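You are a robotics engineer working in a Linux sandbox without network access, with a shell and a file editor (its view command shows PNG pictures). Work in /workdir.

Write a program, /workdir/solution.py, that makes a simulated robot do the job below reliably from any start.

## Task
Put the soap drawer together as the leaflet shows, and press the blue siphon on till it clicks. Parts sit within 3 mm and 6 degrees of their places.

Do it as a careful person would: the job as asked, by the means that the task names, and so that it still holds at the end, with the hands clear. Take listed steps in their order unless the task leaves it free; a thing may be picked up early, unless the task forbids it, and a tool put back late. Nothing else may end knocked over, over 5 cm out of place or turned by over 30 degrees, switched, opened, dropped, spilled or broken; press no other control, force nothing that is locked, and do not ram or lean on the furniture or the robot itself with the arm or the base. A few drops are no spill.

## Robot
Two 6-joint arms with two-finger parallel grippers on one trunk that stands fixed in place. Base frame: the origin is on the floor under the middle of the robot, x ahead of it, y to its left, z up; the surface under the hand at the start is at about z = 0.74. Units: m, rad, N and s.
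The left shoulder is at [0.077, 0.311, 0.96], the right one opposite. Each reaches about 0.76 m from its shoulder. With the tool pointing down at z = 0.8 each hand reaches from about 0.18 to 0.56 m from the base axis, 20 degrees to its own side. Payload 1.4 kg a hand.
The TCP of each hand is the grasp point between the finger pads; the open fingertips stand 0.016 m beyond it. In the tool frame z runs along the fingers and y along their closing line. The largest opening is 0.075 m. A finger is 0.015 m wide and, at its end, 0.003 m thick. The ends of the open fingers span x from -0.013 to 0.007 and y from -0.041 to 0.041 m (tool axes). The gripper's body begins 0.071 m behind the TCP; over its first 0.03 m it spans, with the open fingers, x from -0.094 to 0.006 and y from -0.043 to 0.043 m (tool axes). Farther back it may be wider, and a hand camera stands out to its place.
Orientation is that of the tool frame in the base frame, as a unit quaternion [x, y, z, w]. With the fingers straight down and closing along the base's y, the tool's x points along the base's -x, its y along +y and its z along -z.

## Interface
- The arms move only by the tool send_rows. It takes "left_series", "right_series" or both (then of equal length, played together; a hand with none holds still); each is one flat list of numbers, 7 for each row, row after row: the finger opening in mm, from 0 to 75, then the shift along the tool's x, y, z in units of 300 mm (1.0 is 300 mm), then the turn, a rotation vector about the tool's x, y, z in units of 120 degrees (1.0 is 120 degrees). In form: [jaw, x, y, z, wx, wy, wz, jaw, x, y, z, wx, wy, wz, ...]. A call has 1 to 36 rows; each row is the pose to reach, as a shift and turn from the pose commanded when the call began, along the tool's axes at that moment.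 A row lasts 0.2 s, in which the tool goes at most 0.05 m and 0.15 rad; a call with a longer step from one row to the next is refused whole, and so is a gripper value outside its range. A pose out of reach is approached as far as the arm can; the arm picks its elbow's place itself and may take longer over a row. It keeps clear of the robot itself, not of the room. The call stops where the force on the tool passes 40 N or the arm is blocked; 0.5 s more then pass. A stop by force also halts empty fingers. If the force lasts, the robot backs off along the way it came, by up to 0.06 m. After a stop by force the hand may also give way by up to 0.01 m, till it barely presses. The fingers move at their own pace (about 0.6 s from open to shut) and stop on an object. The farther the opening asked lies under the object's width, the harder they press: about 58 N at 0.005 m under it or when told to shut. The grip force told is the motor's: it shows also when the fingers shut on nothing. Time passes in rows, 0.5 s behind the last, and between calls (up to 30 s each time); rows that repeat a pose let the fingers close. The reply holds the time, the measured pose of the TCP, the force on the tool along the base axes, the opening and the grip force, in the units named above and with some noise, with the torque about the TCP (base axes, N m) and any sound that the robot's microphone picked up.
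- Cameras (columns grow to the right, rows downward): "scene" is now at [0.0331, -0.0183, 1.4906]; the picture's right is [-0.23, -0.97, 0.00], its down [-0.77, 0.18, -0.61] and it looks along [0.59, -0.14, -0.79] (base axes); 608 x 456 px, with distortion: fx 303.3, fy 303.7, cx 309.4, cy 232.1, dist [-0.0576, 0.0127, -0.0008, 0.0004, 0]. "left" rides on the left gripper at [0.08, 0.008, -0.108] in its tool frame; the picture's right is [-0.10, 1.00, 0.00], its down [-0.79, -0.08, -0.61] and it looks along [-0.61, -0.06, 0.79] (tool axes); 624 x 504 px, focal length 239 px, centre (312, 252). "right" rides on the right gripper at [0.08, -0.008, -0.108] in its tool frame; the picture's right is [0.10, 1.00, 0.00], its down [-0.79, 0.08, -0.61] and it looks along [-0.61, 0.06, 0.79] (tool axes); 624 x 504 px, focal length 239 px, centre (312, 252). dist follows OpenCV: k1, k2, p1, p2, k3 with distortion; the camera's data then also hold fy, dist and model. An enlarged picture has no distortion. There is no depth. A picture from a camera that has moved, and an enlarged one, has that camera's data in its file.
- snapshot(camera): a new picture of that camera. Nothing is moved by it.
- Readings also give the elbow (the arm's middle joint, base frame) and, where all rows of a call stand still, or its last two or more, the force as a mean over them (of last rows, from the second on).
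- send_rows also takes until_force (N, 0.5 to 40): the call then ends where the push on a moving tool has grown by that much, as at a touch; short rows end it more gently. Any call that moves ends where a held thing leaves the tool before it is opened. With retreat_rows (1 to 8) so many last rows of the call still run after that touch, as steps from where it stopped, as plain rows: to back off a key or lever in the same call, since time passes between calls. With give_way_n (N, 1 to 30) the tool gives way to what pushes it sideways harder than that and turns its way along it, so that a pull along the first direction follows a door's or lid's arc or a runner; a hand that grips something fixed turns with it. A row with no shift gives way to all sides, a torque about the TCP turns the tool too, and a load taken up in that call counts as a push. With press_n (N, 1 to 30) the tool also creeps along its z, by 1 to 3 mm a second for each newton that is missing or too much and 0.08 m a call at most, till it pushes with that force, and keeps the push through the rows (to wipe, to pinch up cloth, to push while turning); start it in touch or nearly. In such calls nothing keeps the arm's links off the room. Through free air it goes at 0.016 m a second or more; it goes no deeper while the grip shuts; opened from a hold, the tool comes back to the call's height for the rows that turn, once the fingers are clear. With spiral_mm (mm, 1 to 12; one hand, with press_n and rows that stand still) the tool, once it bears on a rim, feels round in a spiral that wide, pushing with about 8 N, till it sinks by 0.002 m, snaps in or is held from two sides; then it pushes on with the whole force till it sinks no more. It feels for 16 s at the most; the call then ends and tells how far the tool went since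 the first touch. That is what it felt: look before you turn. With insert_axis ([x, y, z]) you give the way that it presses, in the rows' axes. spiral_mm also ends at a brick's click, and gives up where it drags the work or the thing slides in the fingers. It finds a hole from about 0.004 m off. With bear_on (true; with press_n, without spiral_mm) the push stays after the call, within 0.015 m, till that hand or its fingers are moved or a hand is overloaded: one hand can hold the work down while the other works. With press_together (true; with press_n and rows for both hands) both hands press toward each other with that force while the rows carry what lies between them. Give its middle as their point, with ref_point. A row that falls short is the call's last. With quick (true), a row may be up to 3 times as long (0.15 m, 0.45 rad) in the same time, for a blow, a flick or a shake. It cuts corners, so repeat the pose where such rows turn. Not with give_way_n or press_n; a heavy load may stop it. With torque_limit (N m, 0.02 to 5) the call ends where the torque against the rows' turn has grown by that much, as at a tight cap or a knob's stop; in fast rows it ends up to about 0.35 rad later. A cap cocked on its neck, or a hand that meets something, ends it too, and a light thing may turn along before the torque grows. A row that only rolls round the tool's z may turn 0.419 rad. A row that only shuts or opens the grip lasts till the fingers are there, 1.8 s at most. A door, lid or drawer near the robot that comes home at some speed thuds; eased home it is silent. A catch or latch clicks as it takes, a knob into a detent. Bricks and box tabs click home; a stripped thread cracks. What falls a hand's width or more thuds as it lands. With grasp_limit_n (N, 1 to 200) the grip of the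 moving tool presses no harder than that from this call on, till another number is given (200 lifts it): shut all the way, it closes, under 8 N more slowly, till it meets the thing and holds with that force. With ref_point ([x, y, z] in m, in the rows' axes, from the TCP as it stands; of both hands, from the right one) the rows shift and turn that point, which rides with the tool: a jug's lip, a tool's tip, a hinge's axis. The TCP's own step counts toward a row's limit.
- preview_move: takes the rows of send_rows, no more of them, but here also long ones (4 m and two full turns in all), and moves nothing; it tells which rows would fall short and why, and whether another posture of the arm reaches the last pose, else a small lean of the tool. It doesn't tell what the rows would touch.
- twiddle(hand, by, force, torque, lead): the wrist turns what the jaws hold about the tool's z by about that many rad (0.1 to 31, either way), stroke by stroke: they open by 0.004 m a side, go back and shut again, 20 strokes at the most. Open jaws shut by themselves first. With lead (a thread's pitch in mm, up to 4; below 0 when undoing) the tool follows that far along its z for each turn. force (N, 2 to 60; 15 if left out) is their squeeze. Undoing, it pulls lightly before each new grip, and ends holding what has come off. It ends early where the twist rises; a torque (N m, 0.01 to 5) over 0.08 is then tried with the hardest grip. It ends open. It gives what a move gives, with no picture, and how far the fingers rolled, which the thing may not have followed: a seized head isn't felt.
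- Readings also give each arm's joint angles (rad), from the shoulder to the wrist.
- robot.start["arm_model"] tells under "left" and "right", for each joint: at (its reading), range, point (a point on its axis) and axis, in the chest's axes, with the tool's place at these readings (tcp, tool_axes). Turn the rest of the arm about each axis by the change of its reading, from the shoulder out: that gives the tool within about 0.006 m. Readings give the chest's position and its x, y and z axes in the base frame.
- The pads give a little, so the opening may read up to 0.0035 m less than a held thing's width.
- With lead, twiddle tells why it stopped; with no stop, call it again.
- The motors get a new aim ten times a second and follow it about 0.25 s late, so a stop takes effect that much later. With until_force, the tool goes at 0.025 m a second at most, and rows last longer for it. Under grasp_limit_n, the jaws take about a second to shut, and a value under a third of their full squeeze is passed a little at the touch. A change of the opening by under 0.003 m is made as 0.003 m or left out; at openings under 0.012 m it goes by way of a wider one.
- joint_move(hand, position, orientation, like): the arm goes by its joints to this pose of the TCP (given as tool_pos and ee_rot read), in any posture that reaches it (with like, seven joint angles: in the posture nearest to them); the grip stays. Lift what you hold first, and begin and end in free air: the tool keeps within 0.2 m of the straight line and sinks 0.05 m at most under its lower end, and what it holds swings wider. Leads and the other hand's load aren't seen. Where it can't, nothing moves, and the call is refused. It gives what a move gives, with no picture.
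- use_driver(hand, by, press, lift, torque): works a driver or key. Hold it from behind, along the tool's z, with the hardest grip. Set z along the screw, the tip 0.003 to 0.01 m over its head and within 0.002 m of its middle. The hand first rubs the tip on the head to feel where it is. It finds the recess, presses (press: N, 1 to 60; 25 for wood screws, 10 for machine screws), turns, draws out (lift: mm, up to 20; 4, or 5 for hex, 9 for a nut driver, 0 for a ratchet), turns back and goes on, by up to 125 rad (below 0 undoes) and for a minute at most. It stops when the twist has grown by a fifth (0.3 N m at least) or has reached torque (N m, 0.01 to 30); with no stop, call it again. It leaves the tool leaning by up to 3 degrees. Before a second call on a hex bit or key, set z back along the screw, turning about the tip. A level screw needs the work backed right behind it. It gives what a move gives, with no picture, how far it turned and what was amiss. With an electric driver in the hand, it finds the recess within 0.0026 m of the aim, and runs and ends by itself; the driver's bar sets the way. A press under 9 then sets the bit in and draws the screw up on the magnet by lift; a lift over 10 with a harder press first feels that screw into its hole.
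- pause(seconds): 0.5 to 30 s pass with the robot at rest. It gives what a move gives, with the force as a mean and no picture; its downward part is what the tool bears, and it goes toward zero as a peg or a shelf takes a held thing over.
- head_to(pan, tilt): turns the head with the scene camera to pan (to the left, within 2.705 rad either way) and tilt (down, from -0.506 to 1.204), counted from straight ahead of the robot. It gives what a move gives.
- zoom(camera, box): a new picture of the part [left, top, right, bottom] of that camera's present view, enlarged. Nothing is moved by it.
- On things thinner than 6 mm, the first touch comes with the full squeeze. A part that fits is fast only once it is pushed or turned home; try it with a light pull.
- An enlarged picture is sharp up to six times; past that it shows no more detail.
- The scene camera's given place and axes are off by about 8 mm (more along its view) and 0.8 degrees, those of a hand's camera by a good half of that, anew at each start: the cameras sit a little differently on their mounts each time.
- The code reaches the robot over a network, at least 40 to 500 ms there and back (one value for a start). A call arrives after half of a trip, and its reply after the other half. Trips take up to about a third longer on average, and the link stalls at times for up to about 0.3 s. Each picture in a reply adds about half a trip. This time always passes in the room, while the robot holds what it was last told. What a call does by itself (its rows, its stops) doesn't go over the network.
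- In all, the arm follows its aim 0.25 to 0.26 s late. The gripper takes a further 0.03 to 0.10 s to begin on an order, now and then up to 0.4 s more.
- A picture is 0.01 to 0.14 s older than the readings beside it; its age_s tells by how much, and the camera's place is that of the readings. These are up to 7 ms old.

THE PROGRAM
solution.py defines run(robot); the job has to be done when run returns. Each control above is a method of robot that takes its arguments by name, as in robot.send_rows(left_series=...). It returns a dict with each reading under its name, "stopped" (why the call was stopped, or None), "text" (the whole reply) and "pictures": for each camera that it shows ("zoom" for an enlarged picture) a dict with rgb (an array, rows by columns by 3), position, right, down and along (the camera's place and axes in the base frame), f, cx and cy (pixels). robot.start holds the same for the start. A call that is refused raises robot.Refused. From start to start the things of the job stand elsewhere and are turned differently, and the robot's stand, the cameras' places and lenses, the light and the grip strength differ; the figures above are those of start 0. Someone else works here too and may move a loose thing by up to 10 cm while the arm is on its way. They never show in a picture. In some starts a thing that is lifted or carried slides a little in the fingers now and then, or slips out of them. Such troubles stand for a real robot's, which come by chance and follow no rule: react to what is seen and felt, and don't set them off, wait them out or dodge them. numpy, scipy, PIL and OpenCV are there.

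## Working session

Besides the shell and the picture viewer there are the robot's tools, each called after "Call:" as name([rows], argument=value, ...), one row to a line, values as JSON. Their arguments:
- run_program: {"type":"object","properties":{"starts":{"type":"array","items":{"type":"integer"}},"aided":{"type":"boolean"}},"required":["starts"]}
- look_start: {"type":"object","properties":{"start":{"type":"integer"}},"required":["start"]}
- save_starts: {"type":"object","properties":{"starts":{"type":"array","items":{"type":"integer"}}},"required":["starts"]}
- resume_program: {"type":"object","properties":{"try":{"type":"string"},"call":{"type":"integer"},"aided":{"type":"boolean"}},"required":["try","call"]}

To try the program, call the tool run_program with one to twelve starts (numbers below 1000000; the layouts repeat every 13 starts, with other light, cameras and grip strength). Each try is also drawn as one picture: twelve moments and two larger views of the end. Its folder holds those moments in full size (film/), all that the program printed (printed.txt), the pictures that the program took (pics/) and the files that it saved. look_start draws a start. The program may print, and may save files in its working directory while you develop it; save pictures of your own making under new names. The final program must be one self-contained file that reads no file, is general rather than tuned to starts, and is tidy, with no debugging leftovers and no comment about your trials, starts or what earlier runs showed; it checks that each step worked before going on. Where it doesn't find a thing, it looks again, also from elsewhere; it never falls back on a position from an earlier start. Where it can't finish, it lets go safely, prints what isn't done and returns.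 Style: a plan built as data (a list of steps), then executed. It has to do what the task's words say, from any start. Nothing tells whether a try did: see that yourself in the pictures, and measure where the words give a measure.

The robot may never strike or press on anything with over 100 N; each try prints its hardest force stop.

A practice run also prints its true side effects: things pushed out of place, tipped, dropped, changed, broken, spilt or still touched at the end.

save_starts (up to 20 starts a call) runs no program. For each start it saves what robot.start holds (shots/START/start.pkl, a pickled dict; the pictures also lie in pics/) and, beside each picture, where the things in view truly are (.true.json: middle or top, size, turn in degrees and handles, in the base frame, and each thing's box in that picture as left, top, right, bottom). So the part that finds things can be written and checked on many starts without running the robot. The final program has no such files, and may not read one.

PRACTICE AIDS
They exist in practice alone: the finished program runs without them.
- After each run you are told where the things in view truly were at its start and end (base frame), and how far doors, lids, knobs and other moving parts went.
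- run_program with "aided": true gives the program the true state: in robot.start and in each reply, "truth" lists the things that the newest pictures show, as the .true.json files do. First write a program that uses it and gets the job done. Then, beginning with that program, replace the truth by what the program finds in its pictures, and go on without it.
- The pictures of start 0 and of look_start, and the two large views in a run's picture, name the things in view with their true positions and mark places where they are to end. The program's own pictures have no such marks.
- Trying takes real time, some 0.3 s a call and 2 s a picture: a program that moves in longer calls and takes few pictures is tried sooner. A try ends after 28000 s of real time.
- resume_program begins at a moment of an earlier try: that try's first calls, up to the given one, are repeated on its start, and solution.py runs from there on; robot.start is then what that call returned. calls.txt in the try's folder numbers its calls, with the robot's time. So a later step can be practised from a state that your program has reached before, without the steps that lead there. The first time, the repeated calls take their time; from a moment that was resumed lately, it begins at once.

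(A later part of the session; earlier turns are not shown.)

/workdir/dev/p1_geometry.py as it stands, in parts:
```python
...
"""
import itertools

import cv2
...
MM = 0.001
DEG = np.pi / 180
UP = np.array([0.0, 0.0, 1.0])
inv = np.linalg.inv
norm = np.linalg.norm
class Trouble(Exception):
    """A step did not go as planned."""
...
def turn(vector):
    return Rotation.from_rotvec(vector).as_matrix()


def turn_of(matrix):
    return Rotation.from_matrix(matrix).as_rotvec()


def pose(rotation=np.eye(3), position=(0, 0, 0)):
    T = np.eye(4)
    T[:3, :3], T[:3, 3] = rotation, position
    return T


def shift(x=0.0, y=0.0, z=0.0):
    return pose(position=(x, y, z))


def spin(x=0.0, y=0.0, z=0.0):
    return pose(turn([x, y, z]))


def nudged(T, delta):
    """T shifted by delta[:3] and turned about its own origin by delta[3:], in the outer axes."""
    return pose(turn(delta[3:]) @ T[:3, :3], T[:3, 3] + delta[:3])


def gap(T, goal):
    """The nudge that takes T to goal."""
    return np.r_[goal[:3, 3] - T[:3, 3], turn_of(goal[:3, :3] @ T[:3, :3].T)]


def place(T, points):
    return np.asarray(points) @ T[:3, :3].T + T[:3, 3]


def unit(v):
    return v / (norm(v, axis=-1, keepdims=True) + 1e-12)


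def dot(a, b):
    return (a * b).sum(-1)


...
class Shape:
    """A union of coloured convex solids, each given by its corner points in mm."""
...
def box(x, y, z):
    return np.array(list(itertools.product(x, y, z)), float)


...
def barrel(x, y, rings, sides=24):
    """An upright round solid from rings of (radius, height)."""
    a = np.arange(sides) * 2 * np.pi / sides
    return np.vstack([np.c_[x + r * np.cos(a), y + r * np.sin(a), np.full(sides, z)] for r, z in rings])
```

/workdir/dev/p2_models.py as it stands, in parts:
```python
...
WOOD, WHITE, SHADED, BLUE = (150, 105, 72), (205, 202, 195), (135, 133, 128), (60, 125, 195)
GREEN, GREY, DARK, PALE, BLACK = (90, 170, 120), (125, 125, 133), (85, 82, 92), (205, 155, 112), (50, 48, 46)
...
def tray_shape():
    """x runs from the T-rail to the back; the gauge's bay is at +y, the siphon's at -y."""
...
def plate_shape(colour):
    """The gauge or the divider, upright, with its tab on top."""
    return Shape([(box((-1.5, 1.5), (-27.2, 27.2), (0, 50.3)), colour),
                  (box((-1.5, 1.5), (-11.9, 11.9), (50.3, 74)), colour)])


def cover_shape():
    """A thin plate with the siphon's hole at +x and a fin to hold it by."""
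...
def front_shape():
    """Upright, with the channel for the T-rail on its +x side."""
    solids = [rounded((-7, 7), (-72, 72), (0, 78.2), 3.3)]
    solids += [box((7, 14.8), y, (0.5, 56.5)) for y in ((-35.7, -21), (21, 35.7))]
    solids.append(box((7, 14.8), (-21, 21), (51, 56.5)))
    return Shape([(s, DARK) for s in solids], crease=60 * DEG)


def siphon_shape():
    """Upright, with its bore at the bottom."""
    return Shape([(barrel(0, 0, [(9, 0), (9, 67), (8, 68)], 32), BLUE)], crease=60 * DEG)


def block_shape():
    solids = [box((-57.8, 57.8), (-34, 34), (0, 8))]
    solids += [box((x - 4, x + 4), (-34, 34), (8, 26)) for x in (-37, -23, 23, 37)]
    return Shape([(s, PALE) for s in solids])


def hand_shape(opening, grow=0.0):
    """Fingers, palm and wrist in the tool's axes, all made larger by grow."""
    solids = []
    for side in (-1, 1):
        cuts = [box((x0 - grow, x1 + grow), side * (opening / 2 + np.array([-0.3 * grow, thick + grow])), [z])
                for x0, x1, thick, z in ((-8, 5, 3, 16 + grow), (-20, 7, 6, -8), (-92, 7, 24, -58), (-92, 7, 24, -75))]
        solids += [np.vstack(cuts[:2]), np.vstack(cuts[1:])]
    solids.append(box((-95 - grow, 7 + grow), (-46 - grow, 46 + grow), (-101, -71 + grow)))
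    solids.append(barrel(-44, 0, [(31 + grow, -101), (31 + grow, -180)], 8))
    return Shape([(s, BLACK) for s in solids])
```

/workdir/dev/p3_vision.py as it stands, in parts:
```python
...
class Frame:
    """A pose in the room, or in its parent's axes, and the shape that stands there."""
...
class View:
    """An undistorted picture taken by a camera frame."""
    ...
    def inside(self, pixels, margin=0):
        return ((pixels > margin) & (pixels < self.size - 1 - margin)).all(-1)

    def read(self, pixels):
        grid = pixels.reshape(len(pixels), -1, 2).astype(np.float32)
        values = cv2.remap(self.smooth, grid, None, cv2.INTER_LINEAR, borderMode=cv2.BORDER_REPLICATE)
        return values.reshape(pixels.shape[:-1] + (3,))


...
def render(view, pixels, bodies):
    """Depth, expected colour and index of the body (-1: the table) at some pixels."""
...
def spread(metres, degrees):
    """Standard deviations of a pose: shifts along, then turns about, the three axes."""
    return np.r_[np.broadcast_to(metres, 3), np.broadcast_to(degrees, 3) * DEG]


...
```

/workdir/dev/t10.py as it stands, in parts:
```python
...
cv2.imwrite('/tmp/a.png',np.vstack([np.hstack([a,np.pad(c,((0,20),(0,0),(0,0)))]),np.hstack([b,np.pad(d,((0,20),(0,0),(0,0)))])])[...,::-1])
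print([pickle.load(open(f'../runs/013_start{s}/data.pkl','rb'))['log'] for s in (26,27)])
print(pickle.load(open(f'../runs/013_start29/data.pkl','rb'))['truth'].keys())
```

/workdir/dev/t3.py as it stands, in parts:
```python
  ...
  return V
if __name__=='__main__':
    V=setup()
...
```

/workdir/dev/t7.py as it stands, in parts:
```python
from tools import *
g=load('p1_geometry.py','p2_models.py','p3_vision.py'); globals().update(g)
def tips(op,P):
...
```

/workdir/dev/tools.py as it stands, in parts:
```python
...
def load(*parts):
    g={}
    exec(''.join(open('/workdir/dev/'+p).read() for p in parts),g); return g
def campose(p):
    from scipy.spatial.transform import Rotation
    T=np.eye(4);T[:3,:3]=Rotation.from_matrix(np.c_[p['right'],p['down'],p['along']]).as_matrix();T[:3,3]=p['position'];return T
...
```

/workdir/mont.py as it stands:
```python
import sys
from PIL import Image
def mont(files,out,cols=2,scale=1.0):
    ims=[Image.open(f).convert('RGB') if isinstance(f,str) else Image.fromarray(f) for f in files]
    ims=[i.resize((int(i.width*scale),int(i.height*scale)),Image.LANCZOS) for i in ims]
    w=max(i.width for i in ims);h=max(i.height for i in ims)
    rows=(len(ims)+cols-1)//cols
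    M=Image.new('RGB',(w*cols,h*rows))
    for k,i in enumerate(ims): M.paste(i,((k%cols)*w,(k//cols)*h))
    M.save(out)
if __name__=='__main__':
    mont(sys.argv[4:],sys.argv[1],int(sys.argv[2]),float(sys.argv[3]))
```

View /tmp/a.png

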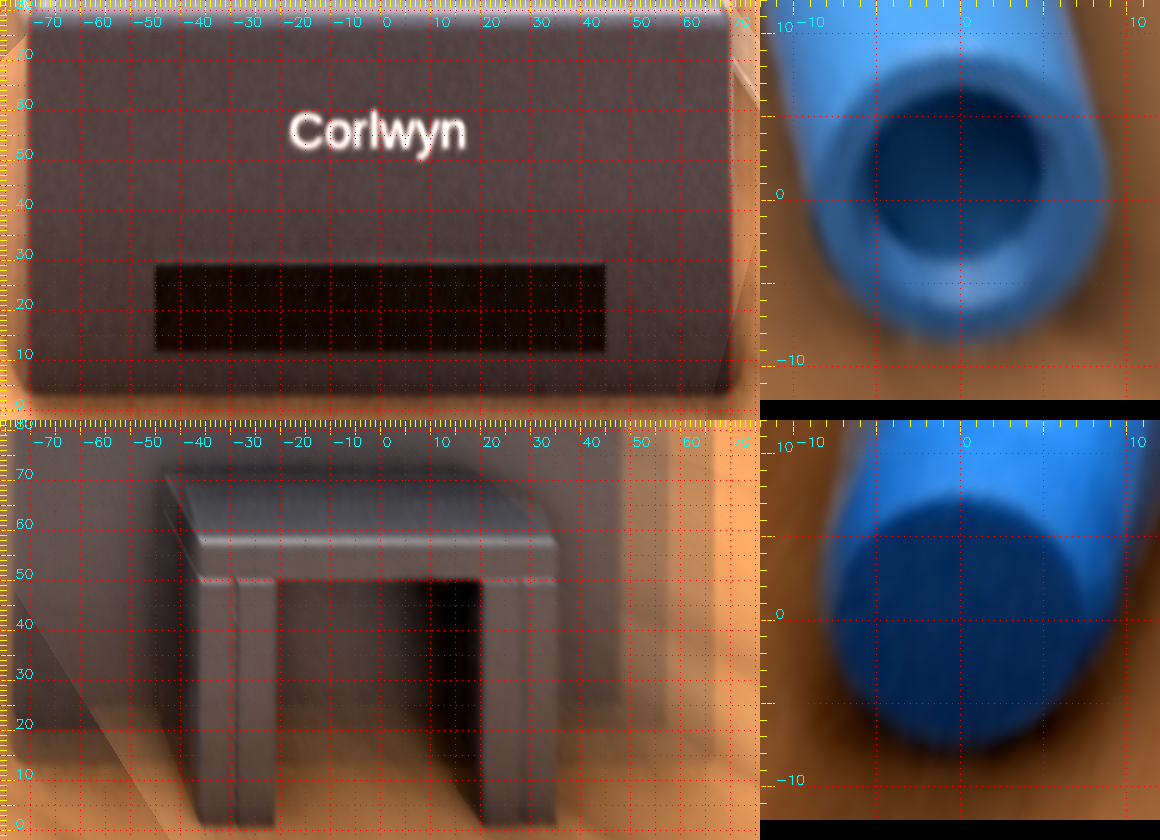

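```bash
cd /workdir/dev; python - <<'E'
s=open('p2_models.py').read()
i=s.index('def hand_shape')
s=s[:i]+'''def hand_shape(opening, grow=0.0, fingers_only=False):
    """The gripper in the tool's axes, made larger all round by grow."""
    sections = ((16.4 + grow, -5.8, 4.8, 2.9), (10, -13, 7, 2.9), (-11.65, -28, 5.6, 7.5), (-42, -44, 5.8, 20),
                (-58, -92, 6, 24), (-72, -92, 6, 24))
    solids = []
    for side in (-1, 1):
        cuts = [box((x0 - grow, x1 + grow), side * (opening / 2 + np.array([0.34 - 0.3 * grow, thick + grow])), [z])
                for z, x0, x1, thick in sections]
        solids += [np.vstack(cuts[:3]), np.vstack(cuts[2:4]), np.vstack(cuts[3:])]
    if not fingers_only:
        solids.append(box((-95 - grow, 7 + grow), (-46 - grow, 46 + grow), (-101, -71 + grow)))
        solids.append(barrel(-44, 0, [(33 + grow, -101), (33 + grow, -200)], 8))
    return Shape([(s, BLACK) for s in solids])
'''
open('p2_models.py','w').write(s)
E
cat > p4_things.py <<'E'


# ---------------------------------------------------------------- finding the things

TABLE = 0.74
SLIDING = spread([0.003, 0.003, 0.0002], [0.1, 0.1, 2])


class Thing(Frame):
    """A loose thing: its model, its colour, and the ways in which it can rest on the table.

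    flip: the half turn that leaves its outline alike. mark: (dark points, points beside
    them, normal) of a patch that tells the two apart.
    """

    def __init__(self, name, shape, hue, rests, flip=spin(z=np.pi), mark=None):
        super().__init__(name, shape)
        self.hue, self.flip, self.mark = hue, flip, mark
        self.rests = [shift(z=TABLE - place(T, shape.corners)[:, 2].min()) @ T for T in rests]
        self.dots = shape.points(0.008)
        self.facing = 0.0

    @property
    def middle(self):
        return place(self.T, self.shape.middle)


def make_things():
    upright = [np.eye(4)]
    ring = barrel(0, 0, [(MM, 0)], 12)
    bore = (2.5 * ring, 7.4 * ring, -UP)
    bar = (box([-7], (-35, -15, 15, 35), (17, 24)) * MM, box([-7], (-35, -15, 15, 35), (36, 43)) * MM, -np.eye(3)[0])
    things = [Thing("tray", tray_shape(), "white", upright),
              Thing("block", block_shape(), None, upright),
              Thing("gauge", plate_shape(GREEN), "green", [spin(y=np.pi / 2)]),
              Thing("divider", plate_shape(GREY), "grey", [spin(y=np.pi / 2)]),
              Thing("cover", cover_shape(), "blue", upright),
              Thing("siphon", siphon_shape(), "blue", [spin(y=np.pi / 2), np.eye(4)],
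                    shift(z=0.068) @ spin(x=np.pi), bore),
              Thing("front", front_shape(), "dark", upright, mark=bar)]
    things = {thing.name: thing for thing in things}
    for name, x in (("gauge", -0.03), ("divider", 0.03)):
        things[name].parent, things[name].local = things["block"], shift(x, 0, 0.008)
    return things


def hue_masks(view):
    """For each kind of colour, which pixels have it. The table's wood sets the white balance."""
    sample = view.smooth[::6, ::6].reshape(-1, 3)
    wood = sample[sample[:, 0] > 1.45 * sample[:, 2] + 5]
    wood = np.median(wood, 0) if len(wood) else np.array(WOOD)
    logs = np.log((view.smooth + 6) / (wood + 6) * (np.array(WOOD) + 6)).astype(np.float32)
    light = logs.mean(2) - np.log(np.array(WOOD) + 6).mean()
    kinds = np.log(np.array([WOOD, (128, 128, 126), (85, 125, 175), (100, 150, 115)]) + 6).astype(np.float32)
    kinds -= kinds.mean(1, keepdims=True)
    kind = (logs @ kinds.T - 0.5 * dot(kinds, kinds)).argmax(2)
    plain = kind == 1
    return {"blue": kind == 2, "green": kind == 3, "white": plain & (light > -0.2),
            "grey": plain & (abs(light) < 0.5), "dark": plain & (light < 0)}


def outline_match(view, mask, corners):
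    """How well the outlines of many sets of corner points fill the mask and end where it ends."""
    pixels = view.pixels(corners).astype(np.float32)
    ways = barrel(0, 0, [(1, 0)], 12)[:, :2].astype(np.float32)
    rim = np.take_along_axis(pixels, (pixels @ ways.T).argmax(1)[..., None], 1)
    after = np.roll(rim, -1, 1)
    middle = rim.mean(1, keepdims=True)
    weight = np.tile(norm(after - rim, axis=2), 3)
    outward = np.tile(unit((after - rim)[..., ::-1] * [1, -1]), (1, 3, 1))
    rim = np.hstack([rim + k * (after - rim) for k in (0.17, 0.5, 0.83)])

    def share(spots):
        values = cv2.remap(mask, spots.astype(np.float32), None, cv2.INTER_LINEAR, borderValue=0.5)
        return dot(values, weight) / (weight.sum(1) + 1e-6)

    filled = (share(middle + 0.85 * (rim - middle)) + share(middle + 0.45 * (rim - middle))) / 2
    return filled - share(rim + (2 + 0.06 * norm(rim - middle, axis=2).mean(1)[:, None, None]) * outward)


def guess_poses(view, thing, riders, others, count=3):
    """The poses on the table at which a thing and what rides on it best match the colours in a view."""
    masks, hidden = hue_masks(view), np.zeros(view.rgb.shape[:2], np.uint8)
    for other in others:
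        outline = cv2.convexHull(view.pixels(place(other.T, other.shape.corners)).clip(-9999, 9999).astype(np.int32))
        if getattr(other, "hue", None):
            cv2.fillConvexPoly(hidden, outline, 1)
    parts = []
    for part in [thing] if thing.hue else riders:
        mask = masks[part.hue].astype(np.float32)
        mask[(hidden > 0) & ((mask < 1) | (part.hue != "green"))] = 0.5
        hull = part.shape.corners[ConvexHull(part.shape.corners).vertices]
        hull = hull[np.unique((hull / 0.004).round(), axis=0, return_index=True)[1]]
        parts.append((cv2.GaussianBlur(mask, (0, 0), 1), hull if part is thing else place(part.local, hull)))
    if not parts:
        return []
    step = max(0.003, np.sort(np.ptp(parts[0][1], axis=0))[1] / 12)
    yaws = np.array([spin(z=a) for a in np.arange(0, 180 if thing.hue else 360, 7.5) * DEG])
    poses = []
    for rest in thing.rests:
        middle = place(rest, parts[0][1].min(0) + parts[0][1].max(0)) / 2 + rest[:3, 3] / 2
        spots = np.stack(np.meshgrid(np.arange(0.18, 0.8, step), np.arange(-0.55, 0.55, step), middle[2:]), -1)[:, :, 0]
        spots = spots[cv2.remap(parts[0][0], view.pixels(spots).astype(np.float32), None, cv2.INTER_LINEAR) > 0.55]
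        spots = spots[::len(spots) // 1200 + 1]
        turned = np.tile(yaws @ shift(*-middle) @ rest, (len(spots), 1, 1, 1))
        turned[..., :3, 3] += spots[:, None]
        poses.append(turned.reshape(-1, 4, 4))
    poses = np.vstack(poses)
    if not len(poses):
        return []
    score = np.concatenate([np.mean([outline_match(view, mask, place(some, hull)) for mask, hull in parts], 0)
                            for some in np.array_split(poses, len(poses) // 4000 + 1)])
    best = []
    while len(best) < count and score.max() > max(0.25, 0.6 * best[0][0] if best else 0):
        k = score.argmax()
        best.append((score[k], poses[k]))
        apart = norm(place(poses, parts[0][1][:1] * 0 + thing.shape.middle)[:, 0] - place(poses[k], thing.shape.middle), axis=1)
        score[(apart < 0.3 * thing.shape.radius) & (abs(poses[:, :3, :3] * poses[k, :3, :3]).sum((1, 2)) > 2.6)] = 0
    return best


def mark_evidence(view, thing, bodies):
    """Above zero where the view shows that the thing is the right way round, below where it is flipped."""
    dark, beside, normal = thing.mark
    total = 0.0
    for sign, T in ((1, thing.T), (-1, thing.T @ thing.flip)):
        points = place(T, np.vstack([dark, beside]))
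        sight = view.camera.T[:3, 3] - points
        pixels, facing = view.pixels(points), unit(sight[0]) @ T[:3, :3] @ normal
        clear = render(view, pixels, bodies)[0] > norm(sight, axis=1) - 0.04
        if facing > 0.2 and view.inside(pixels, 2).all() and clear.all():
            light = view.read(pixels).mean(1) + 4
            contrast = np.log(np.median(light[len(dark):]) / np.median(light[:len(dark)]))
            total += sign * facing * np.clip((contrast - 0.2) / 0.15, -1, 1)
    return total
E
python - <<'E'
s=open('/workdir/dev/p1_geometry.py').read()
s=s.replace('''    return np.asarray(points) @ T[:3, :3].T + T[:3, 3]''','''    """Points taken into the outer axes by one pose or by each of many."""
    moved = np.asarray(points) @ np.swapaxes(T[..., :3, :3], -1, -2)
    return moved + (T[..., None, :3, 3] if np.ndim(points) > 1 else T[..., :3, 3])''')
open('/workdir/dev/p1_geometry.py','w').write(s)
s=open('/workdir/dev/p4_things.py').read()
s=s.replace("place(poses, parts[0][1][:1] * 0 + thing.shape.middle)[:, 0] -","place(poses, thing.shape.middle) -")
s=s.replace("middle = place(rest, parts[0][1].min(0) + parts[0][1].max(0)) / 2 + rest[:3, 3] / 2","middle = place(rest, (parts[0][1].min(0) + parts[0][1].max(0)) / 2)")
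s=s.replace("abs(poses[:, :3, :3] * poses[k, :3, :3]).sum((1, 2)) > 2.6","abs(dot(poses[:, :3, :3].swapaxes(1, 2), poses[k, :3, :3].T)).sum(1) > 2.8")
open('/workdir/dev/p4_things.py','w').write(s)
E
cat > t11.py <<'E'
from tools import *
g=load('p1_geometry.py','p2_models.py','p3_vision.py','p4_things.py'); globals().update(g)
def stitched(v):
    t=v['tiles']; return dict(t[0],rgb=np.hstack([x['rgb'] for x in t]))
if __name__=='__main__':
  ims=[]
  for s in range(26,38,1):
    D=pickle.load(open(f'../runs/013_start{s}/data.pkl','rb'))
    v=D['views'][s%2]; V=View(stitched(v),Frame('c',None,campose(v['pic'])))
    t=time.time(); M=hue_masks(V); im=(V.rgb*.6).astype(np.uint8)
    im[M['dark']]=(255,0,255); im[M['white']]=(255,255,255); im[M['white']&M['dark']]=(255,180,255); im[M['blue']]=(0,0,255); im[M['green']]=(0,255,0)
    TH=make_things()
    for n in('tray','block','cover','front','siphon'):
        th=TH[n]
        for k,(sc,T) in enumerate(guess_poses(V,th,[TH['gauge'],TH['divider']] if n=='block' else [],[])):
            h=cv2.convexHull(V.pixels(place(T,th.shape.corners)).astype(np.int32)); cv2.polylines(im,[h],True,(255,255,0) if k==0 else (0,255,255),2 if k==0 else 1)
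            if k==0: cv2.putText(im,'%s %.2f'%(n,sc),tuple(int(x) for x in h.min(0)[0]),0,.8,(255,80,0),2)
    print(round(time.time()-t,2),end=' '); ims.append(im)
  mont(ims,'/tmp/a.png',3,.5)
E
python t11.py
```

```text
0.7 0.67 0.74 0.68 0.51 0.54 0.68 0.58 0.56 0.63 0.68 0.56 
```

View /tmp/a.png

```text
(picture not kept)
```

```bash
cd /workdir/dev; ls; sed -n 1,60p t7.py; tail -5 p4_things.py
```

```text
armerr.pkl
base0.py
e1.py
e2.py
e3.py
e4.py
e5.py
e6.py
kin0.py
p1_geometry.py
p2_models.py
p3_vision.py
p4_things.py
t1.py
t10.py
t11.py
t2.py
t3.py
t4.py
t5.py
t6.py
t7.py
t8.py
t9.py
tools.py
trayviews.pkl
from tools import *
g=load('p1_geometry.py','p2_models.py','p3_vision.py'); globals().update(g)
def tips(op,P):
    solids=[]
    for side in(-1,1):
        cuts=[box((P['a%d'%i],P['b%d'%i]),side*(op/2+np.array([P['i'],P['t%d'%i]])),[P['z%d'%i]]) for i in range(4)]
        solids+=[np.vstack(cuts[:3]),np.vstack(cuts[2:])]
    return Shape([(s,BLACK) for s in solids],crease=np.pi)
P=dict(i=0,a0=-5,b0=3,t0=2,z0=16,a1=-14,b1=6,t1=3,z1=10,a2=-25,b2=6,t2=6.5,z2=-12,a3=-60,b3=6,t3=17,z3=-42)
A=[]
for st in(0,3,6,9):
    D=pickle.load(open(f'/workdir/runs/006_start{st}/data.pkl','rb'))
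    for F in(D['fing'][:3],D['fing'][4:7]):
        m=inv(F[0]['read'])@campose(F[0]['pic']); cam=Frame('cam',None,m.copy())
        A.append((cam,m,[(View(f['zoom'],cam),f['jaw']*1000) for f in F]))
keys=[k for k in P if k not in('z1','z3')]
def one(cam,m,vs,P,reaches):
    out=[]
    for v,op in vs: out.append((v,Frame('t',tips(op,P),np.eye(4))))
    fit(out[:1],[out[0][1]],{cam:spread(.003,.05)},reaches)
    return out
for it,reach in enumerate((12,10,8,6,5,4,4)):
    H=np.eye(len(keys))/3**2; bb=np.zeros(len(keys)); sc=[]; upd=[]
    for cam,m,vs in A:
        S=one(cam,m,vs,P,(40,12,6)) if it==0 else [(v,Frame('t',tips(op,P),np.eye(4))) for v,op in vs]
        Js,Jq,rs,ws=[],[],[],[]
        for (v,b),(_,op) in zip(S,vs):
            p=Probe(v,b,[b],reach,400); sc.append(p.agreement().mean()); X=p.points; push=p.slopes(b)[:,:3]
            def near(E):
                a=E[:,0];d=E[:,1]-a; t=np.clip(dot(X[:,None]-a,d)/dot(d,d),0,1); q=a+t[...,None]*d
                return q[np.arange(len(X)),norm(q-X[:,None],axis=2).argmin(1)]
            Jq.append(np.stack([dot(near(tips(op,{**P,k:P[k]+.05}).edges)-X,push)/.05 for k in keys],1)); Js.append(p.slopes(cam))
            w=p.strength*np.exp(-.5*(p.offsets/(reach*.45))**2); k=w.argmax(1); rs.append(p.offsets[np.arange(len(k)),k]); ws.append(w.max(1)/p.noise**2/20*(X[:,2]>-.035))
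        J,Jp,r,w=map(np.concatenate,(Js,Jq,rs,ws)); L=np.diag(1/spread(.003,.3)**2)
        Hpp=(J.T*w)@J+L; Hpq=(J.T*w)@Jp; gp=(J.T*w)@r+L@gap(cam.local,m)
        H+=(Jp.T*w)@Jp-Hpq.T@np.linalg.solve(Hpp,Hpq); bb+=(Jp.T*w)@r-Hpq.T@np.linalg.solve(Hpp,gp); upd.append((cam,Hpp,Hpq,gp))
    i=keys.index('z0');H[i,i]+=4;bb[i]+=4*(16-P['z0']); i=keys.index('b1');H[i,i]+=1;bb[i]+=1*(6.5-P['b1'])
    d=np.linalg.solve(H,bb)
    for k,x in zip(keys,d): P[k]+=float(x)
    for cam,Hpp,Hpq,gp in upd: cam.local=nudged(cam.local,np.linalg.solve(Hpp,gp-Hpq@d))
print(np.round(sc,2),{k:round(v,2) for k,v in P.items()})
G=np.array([gap(m,cam.local) for cam,m,vs in A]); print((G[:,:3]/MM).round(1).T, G[:,:3].mean(0)/MM)
ims=[]
for cam,m,vs in A[2:5]:
    for v,op in vs[::2]:
        b=Frame('t',tips(op,P),np.eye(4)); ims.append(overlay(g,v,[b],[b]))
mont(ims,'/tmp/a.png',3,.8)
        if facing > 0.2 and view.inside(pixels, 2).all() and clear.all():
            light = view.read(pixels).mean(1) + 4
            contrast = np.log(np.median(light[len(dark):]) / np.median(light[:len(dark)]))
            total += sign * facing * np.clip((contrast - 0.2) / 0.15, -1, 1)
    return total
```

```bash
cd /workdir/dev; cat > p5_arm.py <<'E'


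# ---------------------------------------------------------------- the arms

SHOULDER = np.array([0.06, -0.3, 0.96])
UPPER_ARM, FOREARM, ELBOW_BEND, WRIST_LINK = 0.264, 0.2522, 0.2402, 0.074
WRIST_TO_TCP = np.array([0.0443, 0, 0.166])
LOWEST = np.array([-2.4, -1.4, 0.3, -1.55, 0.05, -2.04])
HIGHEST = np.array([2.4, 2.0, 3.0, 1.55, 3.09, 2.04])
JOINT_MARGIN = np.array([0.1, 0.1, 0.32, 0.09, 0.1, 0.09])


def joints_for(T):
    """The right arm's joint angles for one or many tool poses. Out of reach, the elbow is below its range."""
    x, z = T[..., :3, 0], T[..., :3, 2]
    wrist = T[..., :3, 3] - T[..., :3, :3] @ WRIST_TO_TCP - SHOULDER
    swing = np.arctan2(wrist[..., 1], wrist[..., 0])
    out = np.stack([np.cos(swing), np.sin(swing), 0 * swing], -1)
    pitch = np.arctan2(dot(z, out), z[..., 2]) % (2 * np.pi)
    yaw = np.arccos(np.clip(dot(z, np.cross(UP, out)), -1, 1))
    a = dot(wrist, out) - 0.02 - WRIST_LINK * np.sin(pitch)
    b = wrist[..., 2] - WRIST_LINK * np.cos(pitch)
    bend = np.arccos(np.clip((a * a + b * b - UPPER_ARM ** 2 - FOREARM ** 2) / (2 * UPPER_ARM * FOREARM), -1, 1))
    lift = np.arctan2(a, b) - np.arctan2(FOREARM * np.sin(bend), UPPER_ARM + FOREARM * np.cos(bend))
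    level = out * np.cos(pitch)[..., None] - UP * np.sin(pitch)[..., None]
    roll = np.arctan2(dot(np.cross(level, x), z), dot(level, x))
    return np.stack([swing, lift, bend + ELBOW_BEND, pitch - lift - bend - ELBOW_BEND, yaw, roll], -1)


def chain(q):
    """The right arm's tool pose, and its shoulder, elbow and two wrist points, at some joint angles."""
    swing, pitch = turn(q[0] * UP), q[1:4].sum()
    points = [SHOULDER + swing @ [0.02, 0, 0]]
    for length, angle in ((UPPER_ARM, q[1]), (FOREARM, q[1] + q[2] - ELBOW_BEND), (WRIST_LINK, pitch)):
        points.append(points[-1] + length * swing @ [np.sin(angle), 0, np.cos(angle)])
    axes = swing @ Rotation.from_euler("YXZ", [pitch, q[4] - np.pi / 2, q[5]]).as_matrix()
    return pose(axes, points[-1] + axes @ WRIST_TO_TCP), np.array(points)


def between(start, end, metres=0.025, radians=0.11):
    """Poses on the straight way from start (left out) to end."""
    way = gap(start, end)
    count = int(max(norm(way[:3]) / metres, norm(way[3:]) / radians)) + 1
    return [nudged(start, way * k / count) for k in range(1, count + 1)]


def camera_pose(picture):
    axes = np.c_[picture["right"], picture["down"], picture["along"]]
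    return pose(Rotation.from_matrix(axes).as_matrix(), picture["position"])


class Arm:
    """One arm and its camera. Poses are true ones: what the camera fits have shown corrects the readings."""

    def __init__(self, robot, side):
        self.robot, self.side, self.reply = robot, side, robot.start
        self.mirror = np.diag([1, -1 if side == "left" else 1, 1, 1.0])
        self.command, self.jaw = self.reading, 75.0
        self.errors, self.residual, self.sightings = np.zeros(9), np.zeros(6), []
        self.tool = Frame(side + " hand", hand_shape(75, 2), self.reading)
        mount = inv(self.reading) @ camera_pose(robot.start["pictures"][side])
        self.camera = Frame(side + " camera", None, mount, self.tool)
        self.lens = {key: robot.start["pictures"][side][key] for key in ("f", "cx", "cy", "rgb")}
        self.located = False

    @property
    def reading(self):
        axes = Rotation.from_quat(self.reply[self.side + "_ee_rot"]).as_matrix()
        return pose(axes, self.reply[self.side + "_tool_pos"])

    @property
    def opening(self):
        return self.reply[self.side + "_opening"] / MM

    @property
    def angles(self):
        return joints_for(self.mirror @ self.reading @ self.mirror)

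    def solve(self, T):
        """The joint readings at which the tool truly has these poses."""
        return joints_for(shift(*-self.errors[6:]) @ self.mirror @ T @ self.mirror) - self.errors[:6]

    def pose_at(self, q, errors=None):
        errors = self.errors if errors is None else errors
        return self.mirror @ shift(*errors[6:]) @ chain(q + errors[:6])[0] @ self.mirror

    def bones(self, q):
        """Points along the links, the hand and the camera."""
        T, joints = chain(q)
        links = [np.linspace(a, b, 4) for a, b in zip(joints, joints[1:])]
        return place(self.mirror, np.vstack(links + [place(T, [(0, 0, 0), (-0.04, 0, -0.08), (0.07, 0, -0.11)])]))

    def strain(self, T):
        """How near the joints come to their limits at these poses; infinite out of safe reach."""
        q = self.solve(T)
        room = np.minimum(q - LOWEST, HIGHEST - q) - JOINT_MARGIN
        return np.where(room.min(-1) > 0, (np.maximum(0, 1 - room / 0.35) ** 2).sum(-1), np.inf)

    def learn(self):
        """Refits the joint offsets and the shoulder's place to all poses at which the camera has seen the tool."""
        q = self.angles
        self.sightings = [s for s in self.sightings if norm(s[0] - q) > 0.25] + [(q, self.tool.local)]
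        sigma, noise = np.r_[np.array([3, 2, 2, 2, 2, 2]) * DEG, 0.012, 0.012, 0.006], spread(0.002, 0.4)
        rows, misses = [np.eye(9)], [-self.errors / sigma]
        for angles, seen in self.sightings:
            now = self.pose_at(angles)
            slopes = [gap(now, self.pose_at(angles, self.errors + 0.01 * step)) / 0.01 for step in np.diag(sigma)]
            rows.append(np.transpose(slopes) / noise[:, None])
            misses.append(gap(now, seen) / noise)
        self.errors = self.errors + sigma * np.linalg.lstsq(np.vstack(rows), np.concatenate(misses), rcond=None)[0]
        self.residual = gap(self.pose_at(q), self.tool.local)
        self.located = True

    def send(self, commands, jaws, touching=False, **options):
        """Runs through commanded poses. Returns why the arm stopped, or None."""
        for first in range(0, len(commands), 24):
            rows = []
            for T, jaw in zip(commands[first:first + 24], jaws[first:]):
                step = inv(self.command) @ T
                rows += [jaw, *step[:3, 3] / 0.3, *turn_of(step[:3, :3]) / (120 * DEG)]
            self.reply = self.robot.send_rows(**{self.side + "_series": [float(v) for v in rows]}, **options)
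            self.command, self.jaw = T, jaw
            if self.reply["stopped"]:
                self.command = self.reading
                break
        if not touching:
            self.command = nudged(self.command, 0.5 * gap(self.command, self.reading))
        self.tool.local = nudged(self.pose_at(self.angles), self.residual)
        self.tool.shape = hand_shape(round(self.opening), 2)
        return self.reply["stopped"]

    def move(self, *goals, jaw=None, pace=0.025, **options):
        """Takes the tool along straight lines through the goals, while the opening changes evenly to jaw."""
        commands = [self.command]
        for goal in goals:
            q = self.solve(nudged(goal, -self.residual))
            if ((q < LOWEST) | (q > HIGHEST)).any():
                raise Trouble(f"the {self.side} arm cannot reach")
            commands += between(commands[-1], self.mirror @ chain(q)[0] @ self.mirror, pace)
        jaws = np.linspace(self.jaw, self.jaw if jaw is None else jaw, len(commands))
        return self.send(commands[1:] + commands[-1:], [*jaws[1:], jaws[-1]], **options)

    def swing(self, path, jaw=None):
        """Takes the arm through a row of joint angles."""
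        commands = [self.command]
        for q in path:
            commands += between(commands[-1], self.mirror @ chain(q)[0] @ self.mirror, 0.04, 0.13)
        self.residual, self.located = np.zeros(6), False
        if self.send(commands[1:] + commands[-1:], [self.jaw if jaw is None else jaw] * len(commands)):
            raise Trouble(f"the {self.side} arm met something on its way")

    def grip(self, jaw):
        self.send([self.command] * 2, [jaw] * 2, touching=True)

    def zoom(self, left, top, right, bottom):
        box = [float(v) for v in (left, top, right, bottom)]
        return self.robot.zoom(camera=self.side, box=box)["pictures"]["zoom"]

    def snapshot(self):
        return View(self.robot.snapshot(camera=self.side)["pictures"][self.side], self.camera)

    def panorama(self):
        """The half of the picture that the fingers leave free, at twice the size."""
        height, width = self.lens["rgb"].shape[:2]
        tiles = [self.zoom(left, 0, left + width / 2, height / 2) for left in (0, width / 2)]
        first, second = (tile["rgb"].astype(float) for tile in tiles)
        second *= np.median((first[:, -3:] + 1) / (second[:, :3] + 1), axis=(0, 1))
        return View(dict(tiles[0], rgb=np.hstack([first, second]).clip(0, 255).astype(np.uint8)), self.camera)

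    def close_up(self, points):
        """An enlarged view of the points, or None if most of them are out of sight."""
        whole = View(self.lens, self.camera)
        pixels = whole.pixels(points)
        if whole.inside(pixels).mean() < 0.6:
            return None
        low, high = pixels.min(0).clip(0), np.minimum(pixels.max(0), whole.size)
        half = whole.size / 2 * np.clip(((high - low + 16) / whole.size).max(), 1 / 6, 1)
        middle = np.clip((low + high) / 2, half, whole.size - half)
        return View(self.zoom(*(middle - half), *(middle + half)), self.camera)

    def find_own_fingers(self):
        """Corrects the camera's place on the hand from the outlines of the fingertips."""
        sights = []
        for jaw in (40, 75):
            self.grip(jaw)
            fingers = Frame("fingers", hand_shape(self.opening, 0, True), np.eye(4), self.tool)
            sights.append((View(self.zoom(222, 180, 402, 325), self.camera), fingers))
        told = self.camera.local
        for reaches in ((40, 12, 6), (6, 4)):
            for view, fingers in sights:
                looseness = spread(0.003, 0.05) if len(reaches) > 2 else spread(0.001, 0.1)
                agreement = fit([(view, fingers)], [fingers], {self.camera: looseness}, reaches)[fingers][0]
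        if agreement < 0.4:
            self.camera.local = told
        return agreement >= 0.4
E
python - <<'E'
s=open('/workdir/dev/p2_models.py').read()
s=s.replace("def hand_shape(opening, grow=0.0, fingers_only=False):","@functools.cache\ndef hand_shape(opening, grow=0.0, tips_only=False):")
s=s.replace("(10, -13, 7, 2.9)","(10, -13, 7, 2.3)")
s=s.replace('''        solids += [np.vstack(cuts[:3]), np.vstack(cuts[2:4]), np.vstack(cuts[3:])]
    if not fingers_only:''','''        solids += [np.vstack(cuts[:3]), np.vstack(cuts[2:4])] + ([] if tips_only else [np.vstack(cuts[3:])])
    if not tips_only:''')
s=s.replace('''    return Shape([(s, BLACK) for s in solids])
''','''        solids.append(box((64 - grow, 96 + grow), (-24 - grow, 24 + grow), (-126 - grow, -92 + grow)) + [8, 0, -10])
    return Shape([(s, BLACK) for s in solids], crease=np.pi)
''')
open('/workdir/dev/p2_models.py','w').write(s)
s=open('/workdir/dev/p1_geometry.py').read()
s=s.replace("import itertools\n","import functools\nimport itertools\nfrom collections import namedtuple\n")
open('/workdir/dev/p1_geometry.py','w').write(s)
E
tail -18 p2_models.py; python -c "
import pickle
m=pickle.load(open('/workdir/shots/0/start.pkl','rb'))['arm_model']['right']
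print([j['range'] for j in (m['joints'] if isinstance(m,dict) else m)])"
```

```text
    return Shape([(s, PALE) for s in solids])


@functools.cache
def hand_shape(opening, grow=0.0, tips_only=False):
    """The gripper in the tool's axes, made larger all round by grow."""
    sections = ((16.4 + grow, -5.8, 4.8, 2.9), (10, -13, 7, 2.3), (-11.65, -28, 5.6, 7.5), (-42, -44, 5.8, 20),
                (-58, -92, 6, 24), (-72, -92, 6, 24))
    solids = []
    for side in (-1, 1):
        cuts = [box((x0 - grow, x1 + grow), side * (opening / 2 + np.array([0.34 - 0.3 * grow, thick + grow])), [z])
                for z, x0, x1, thick in sections]
        solids += [np.vstack(cuts[:3]), np.vstack(cuts[2:4])] + ([] if tips_only else [np.vstack(cuts[3:])])
    if not tips_only:
        solids.append(box((-95 - grow, 7 + grow), (-46 - grow, 46 + grow), (-101, -71 + grow)))
        solids.append(barrel(-44, 0, [(33 + grow, -101), (33 + grow, -200)], 8))
        solids.append(box((64 - grow, 96 + grow), (-24 - grow, 24 + grow), (-126 - grow, -92 + grow)) + [8, 0, -10])
    return Shape([(s, BLACK) for s in solids], crease=np.pi)Traceback (most recent call last):
  File "<string>", line 4, in <module>
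    print([j['range'] for j in (m['joints'] if isinstance(m,dict) else m)])
                                ~^^^^^^^^^^
KeyError: 'joints'
```

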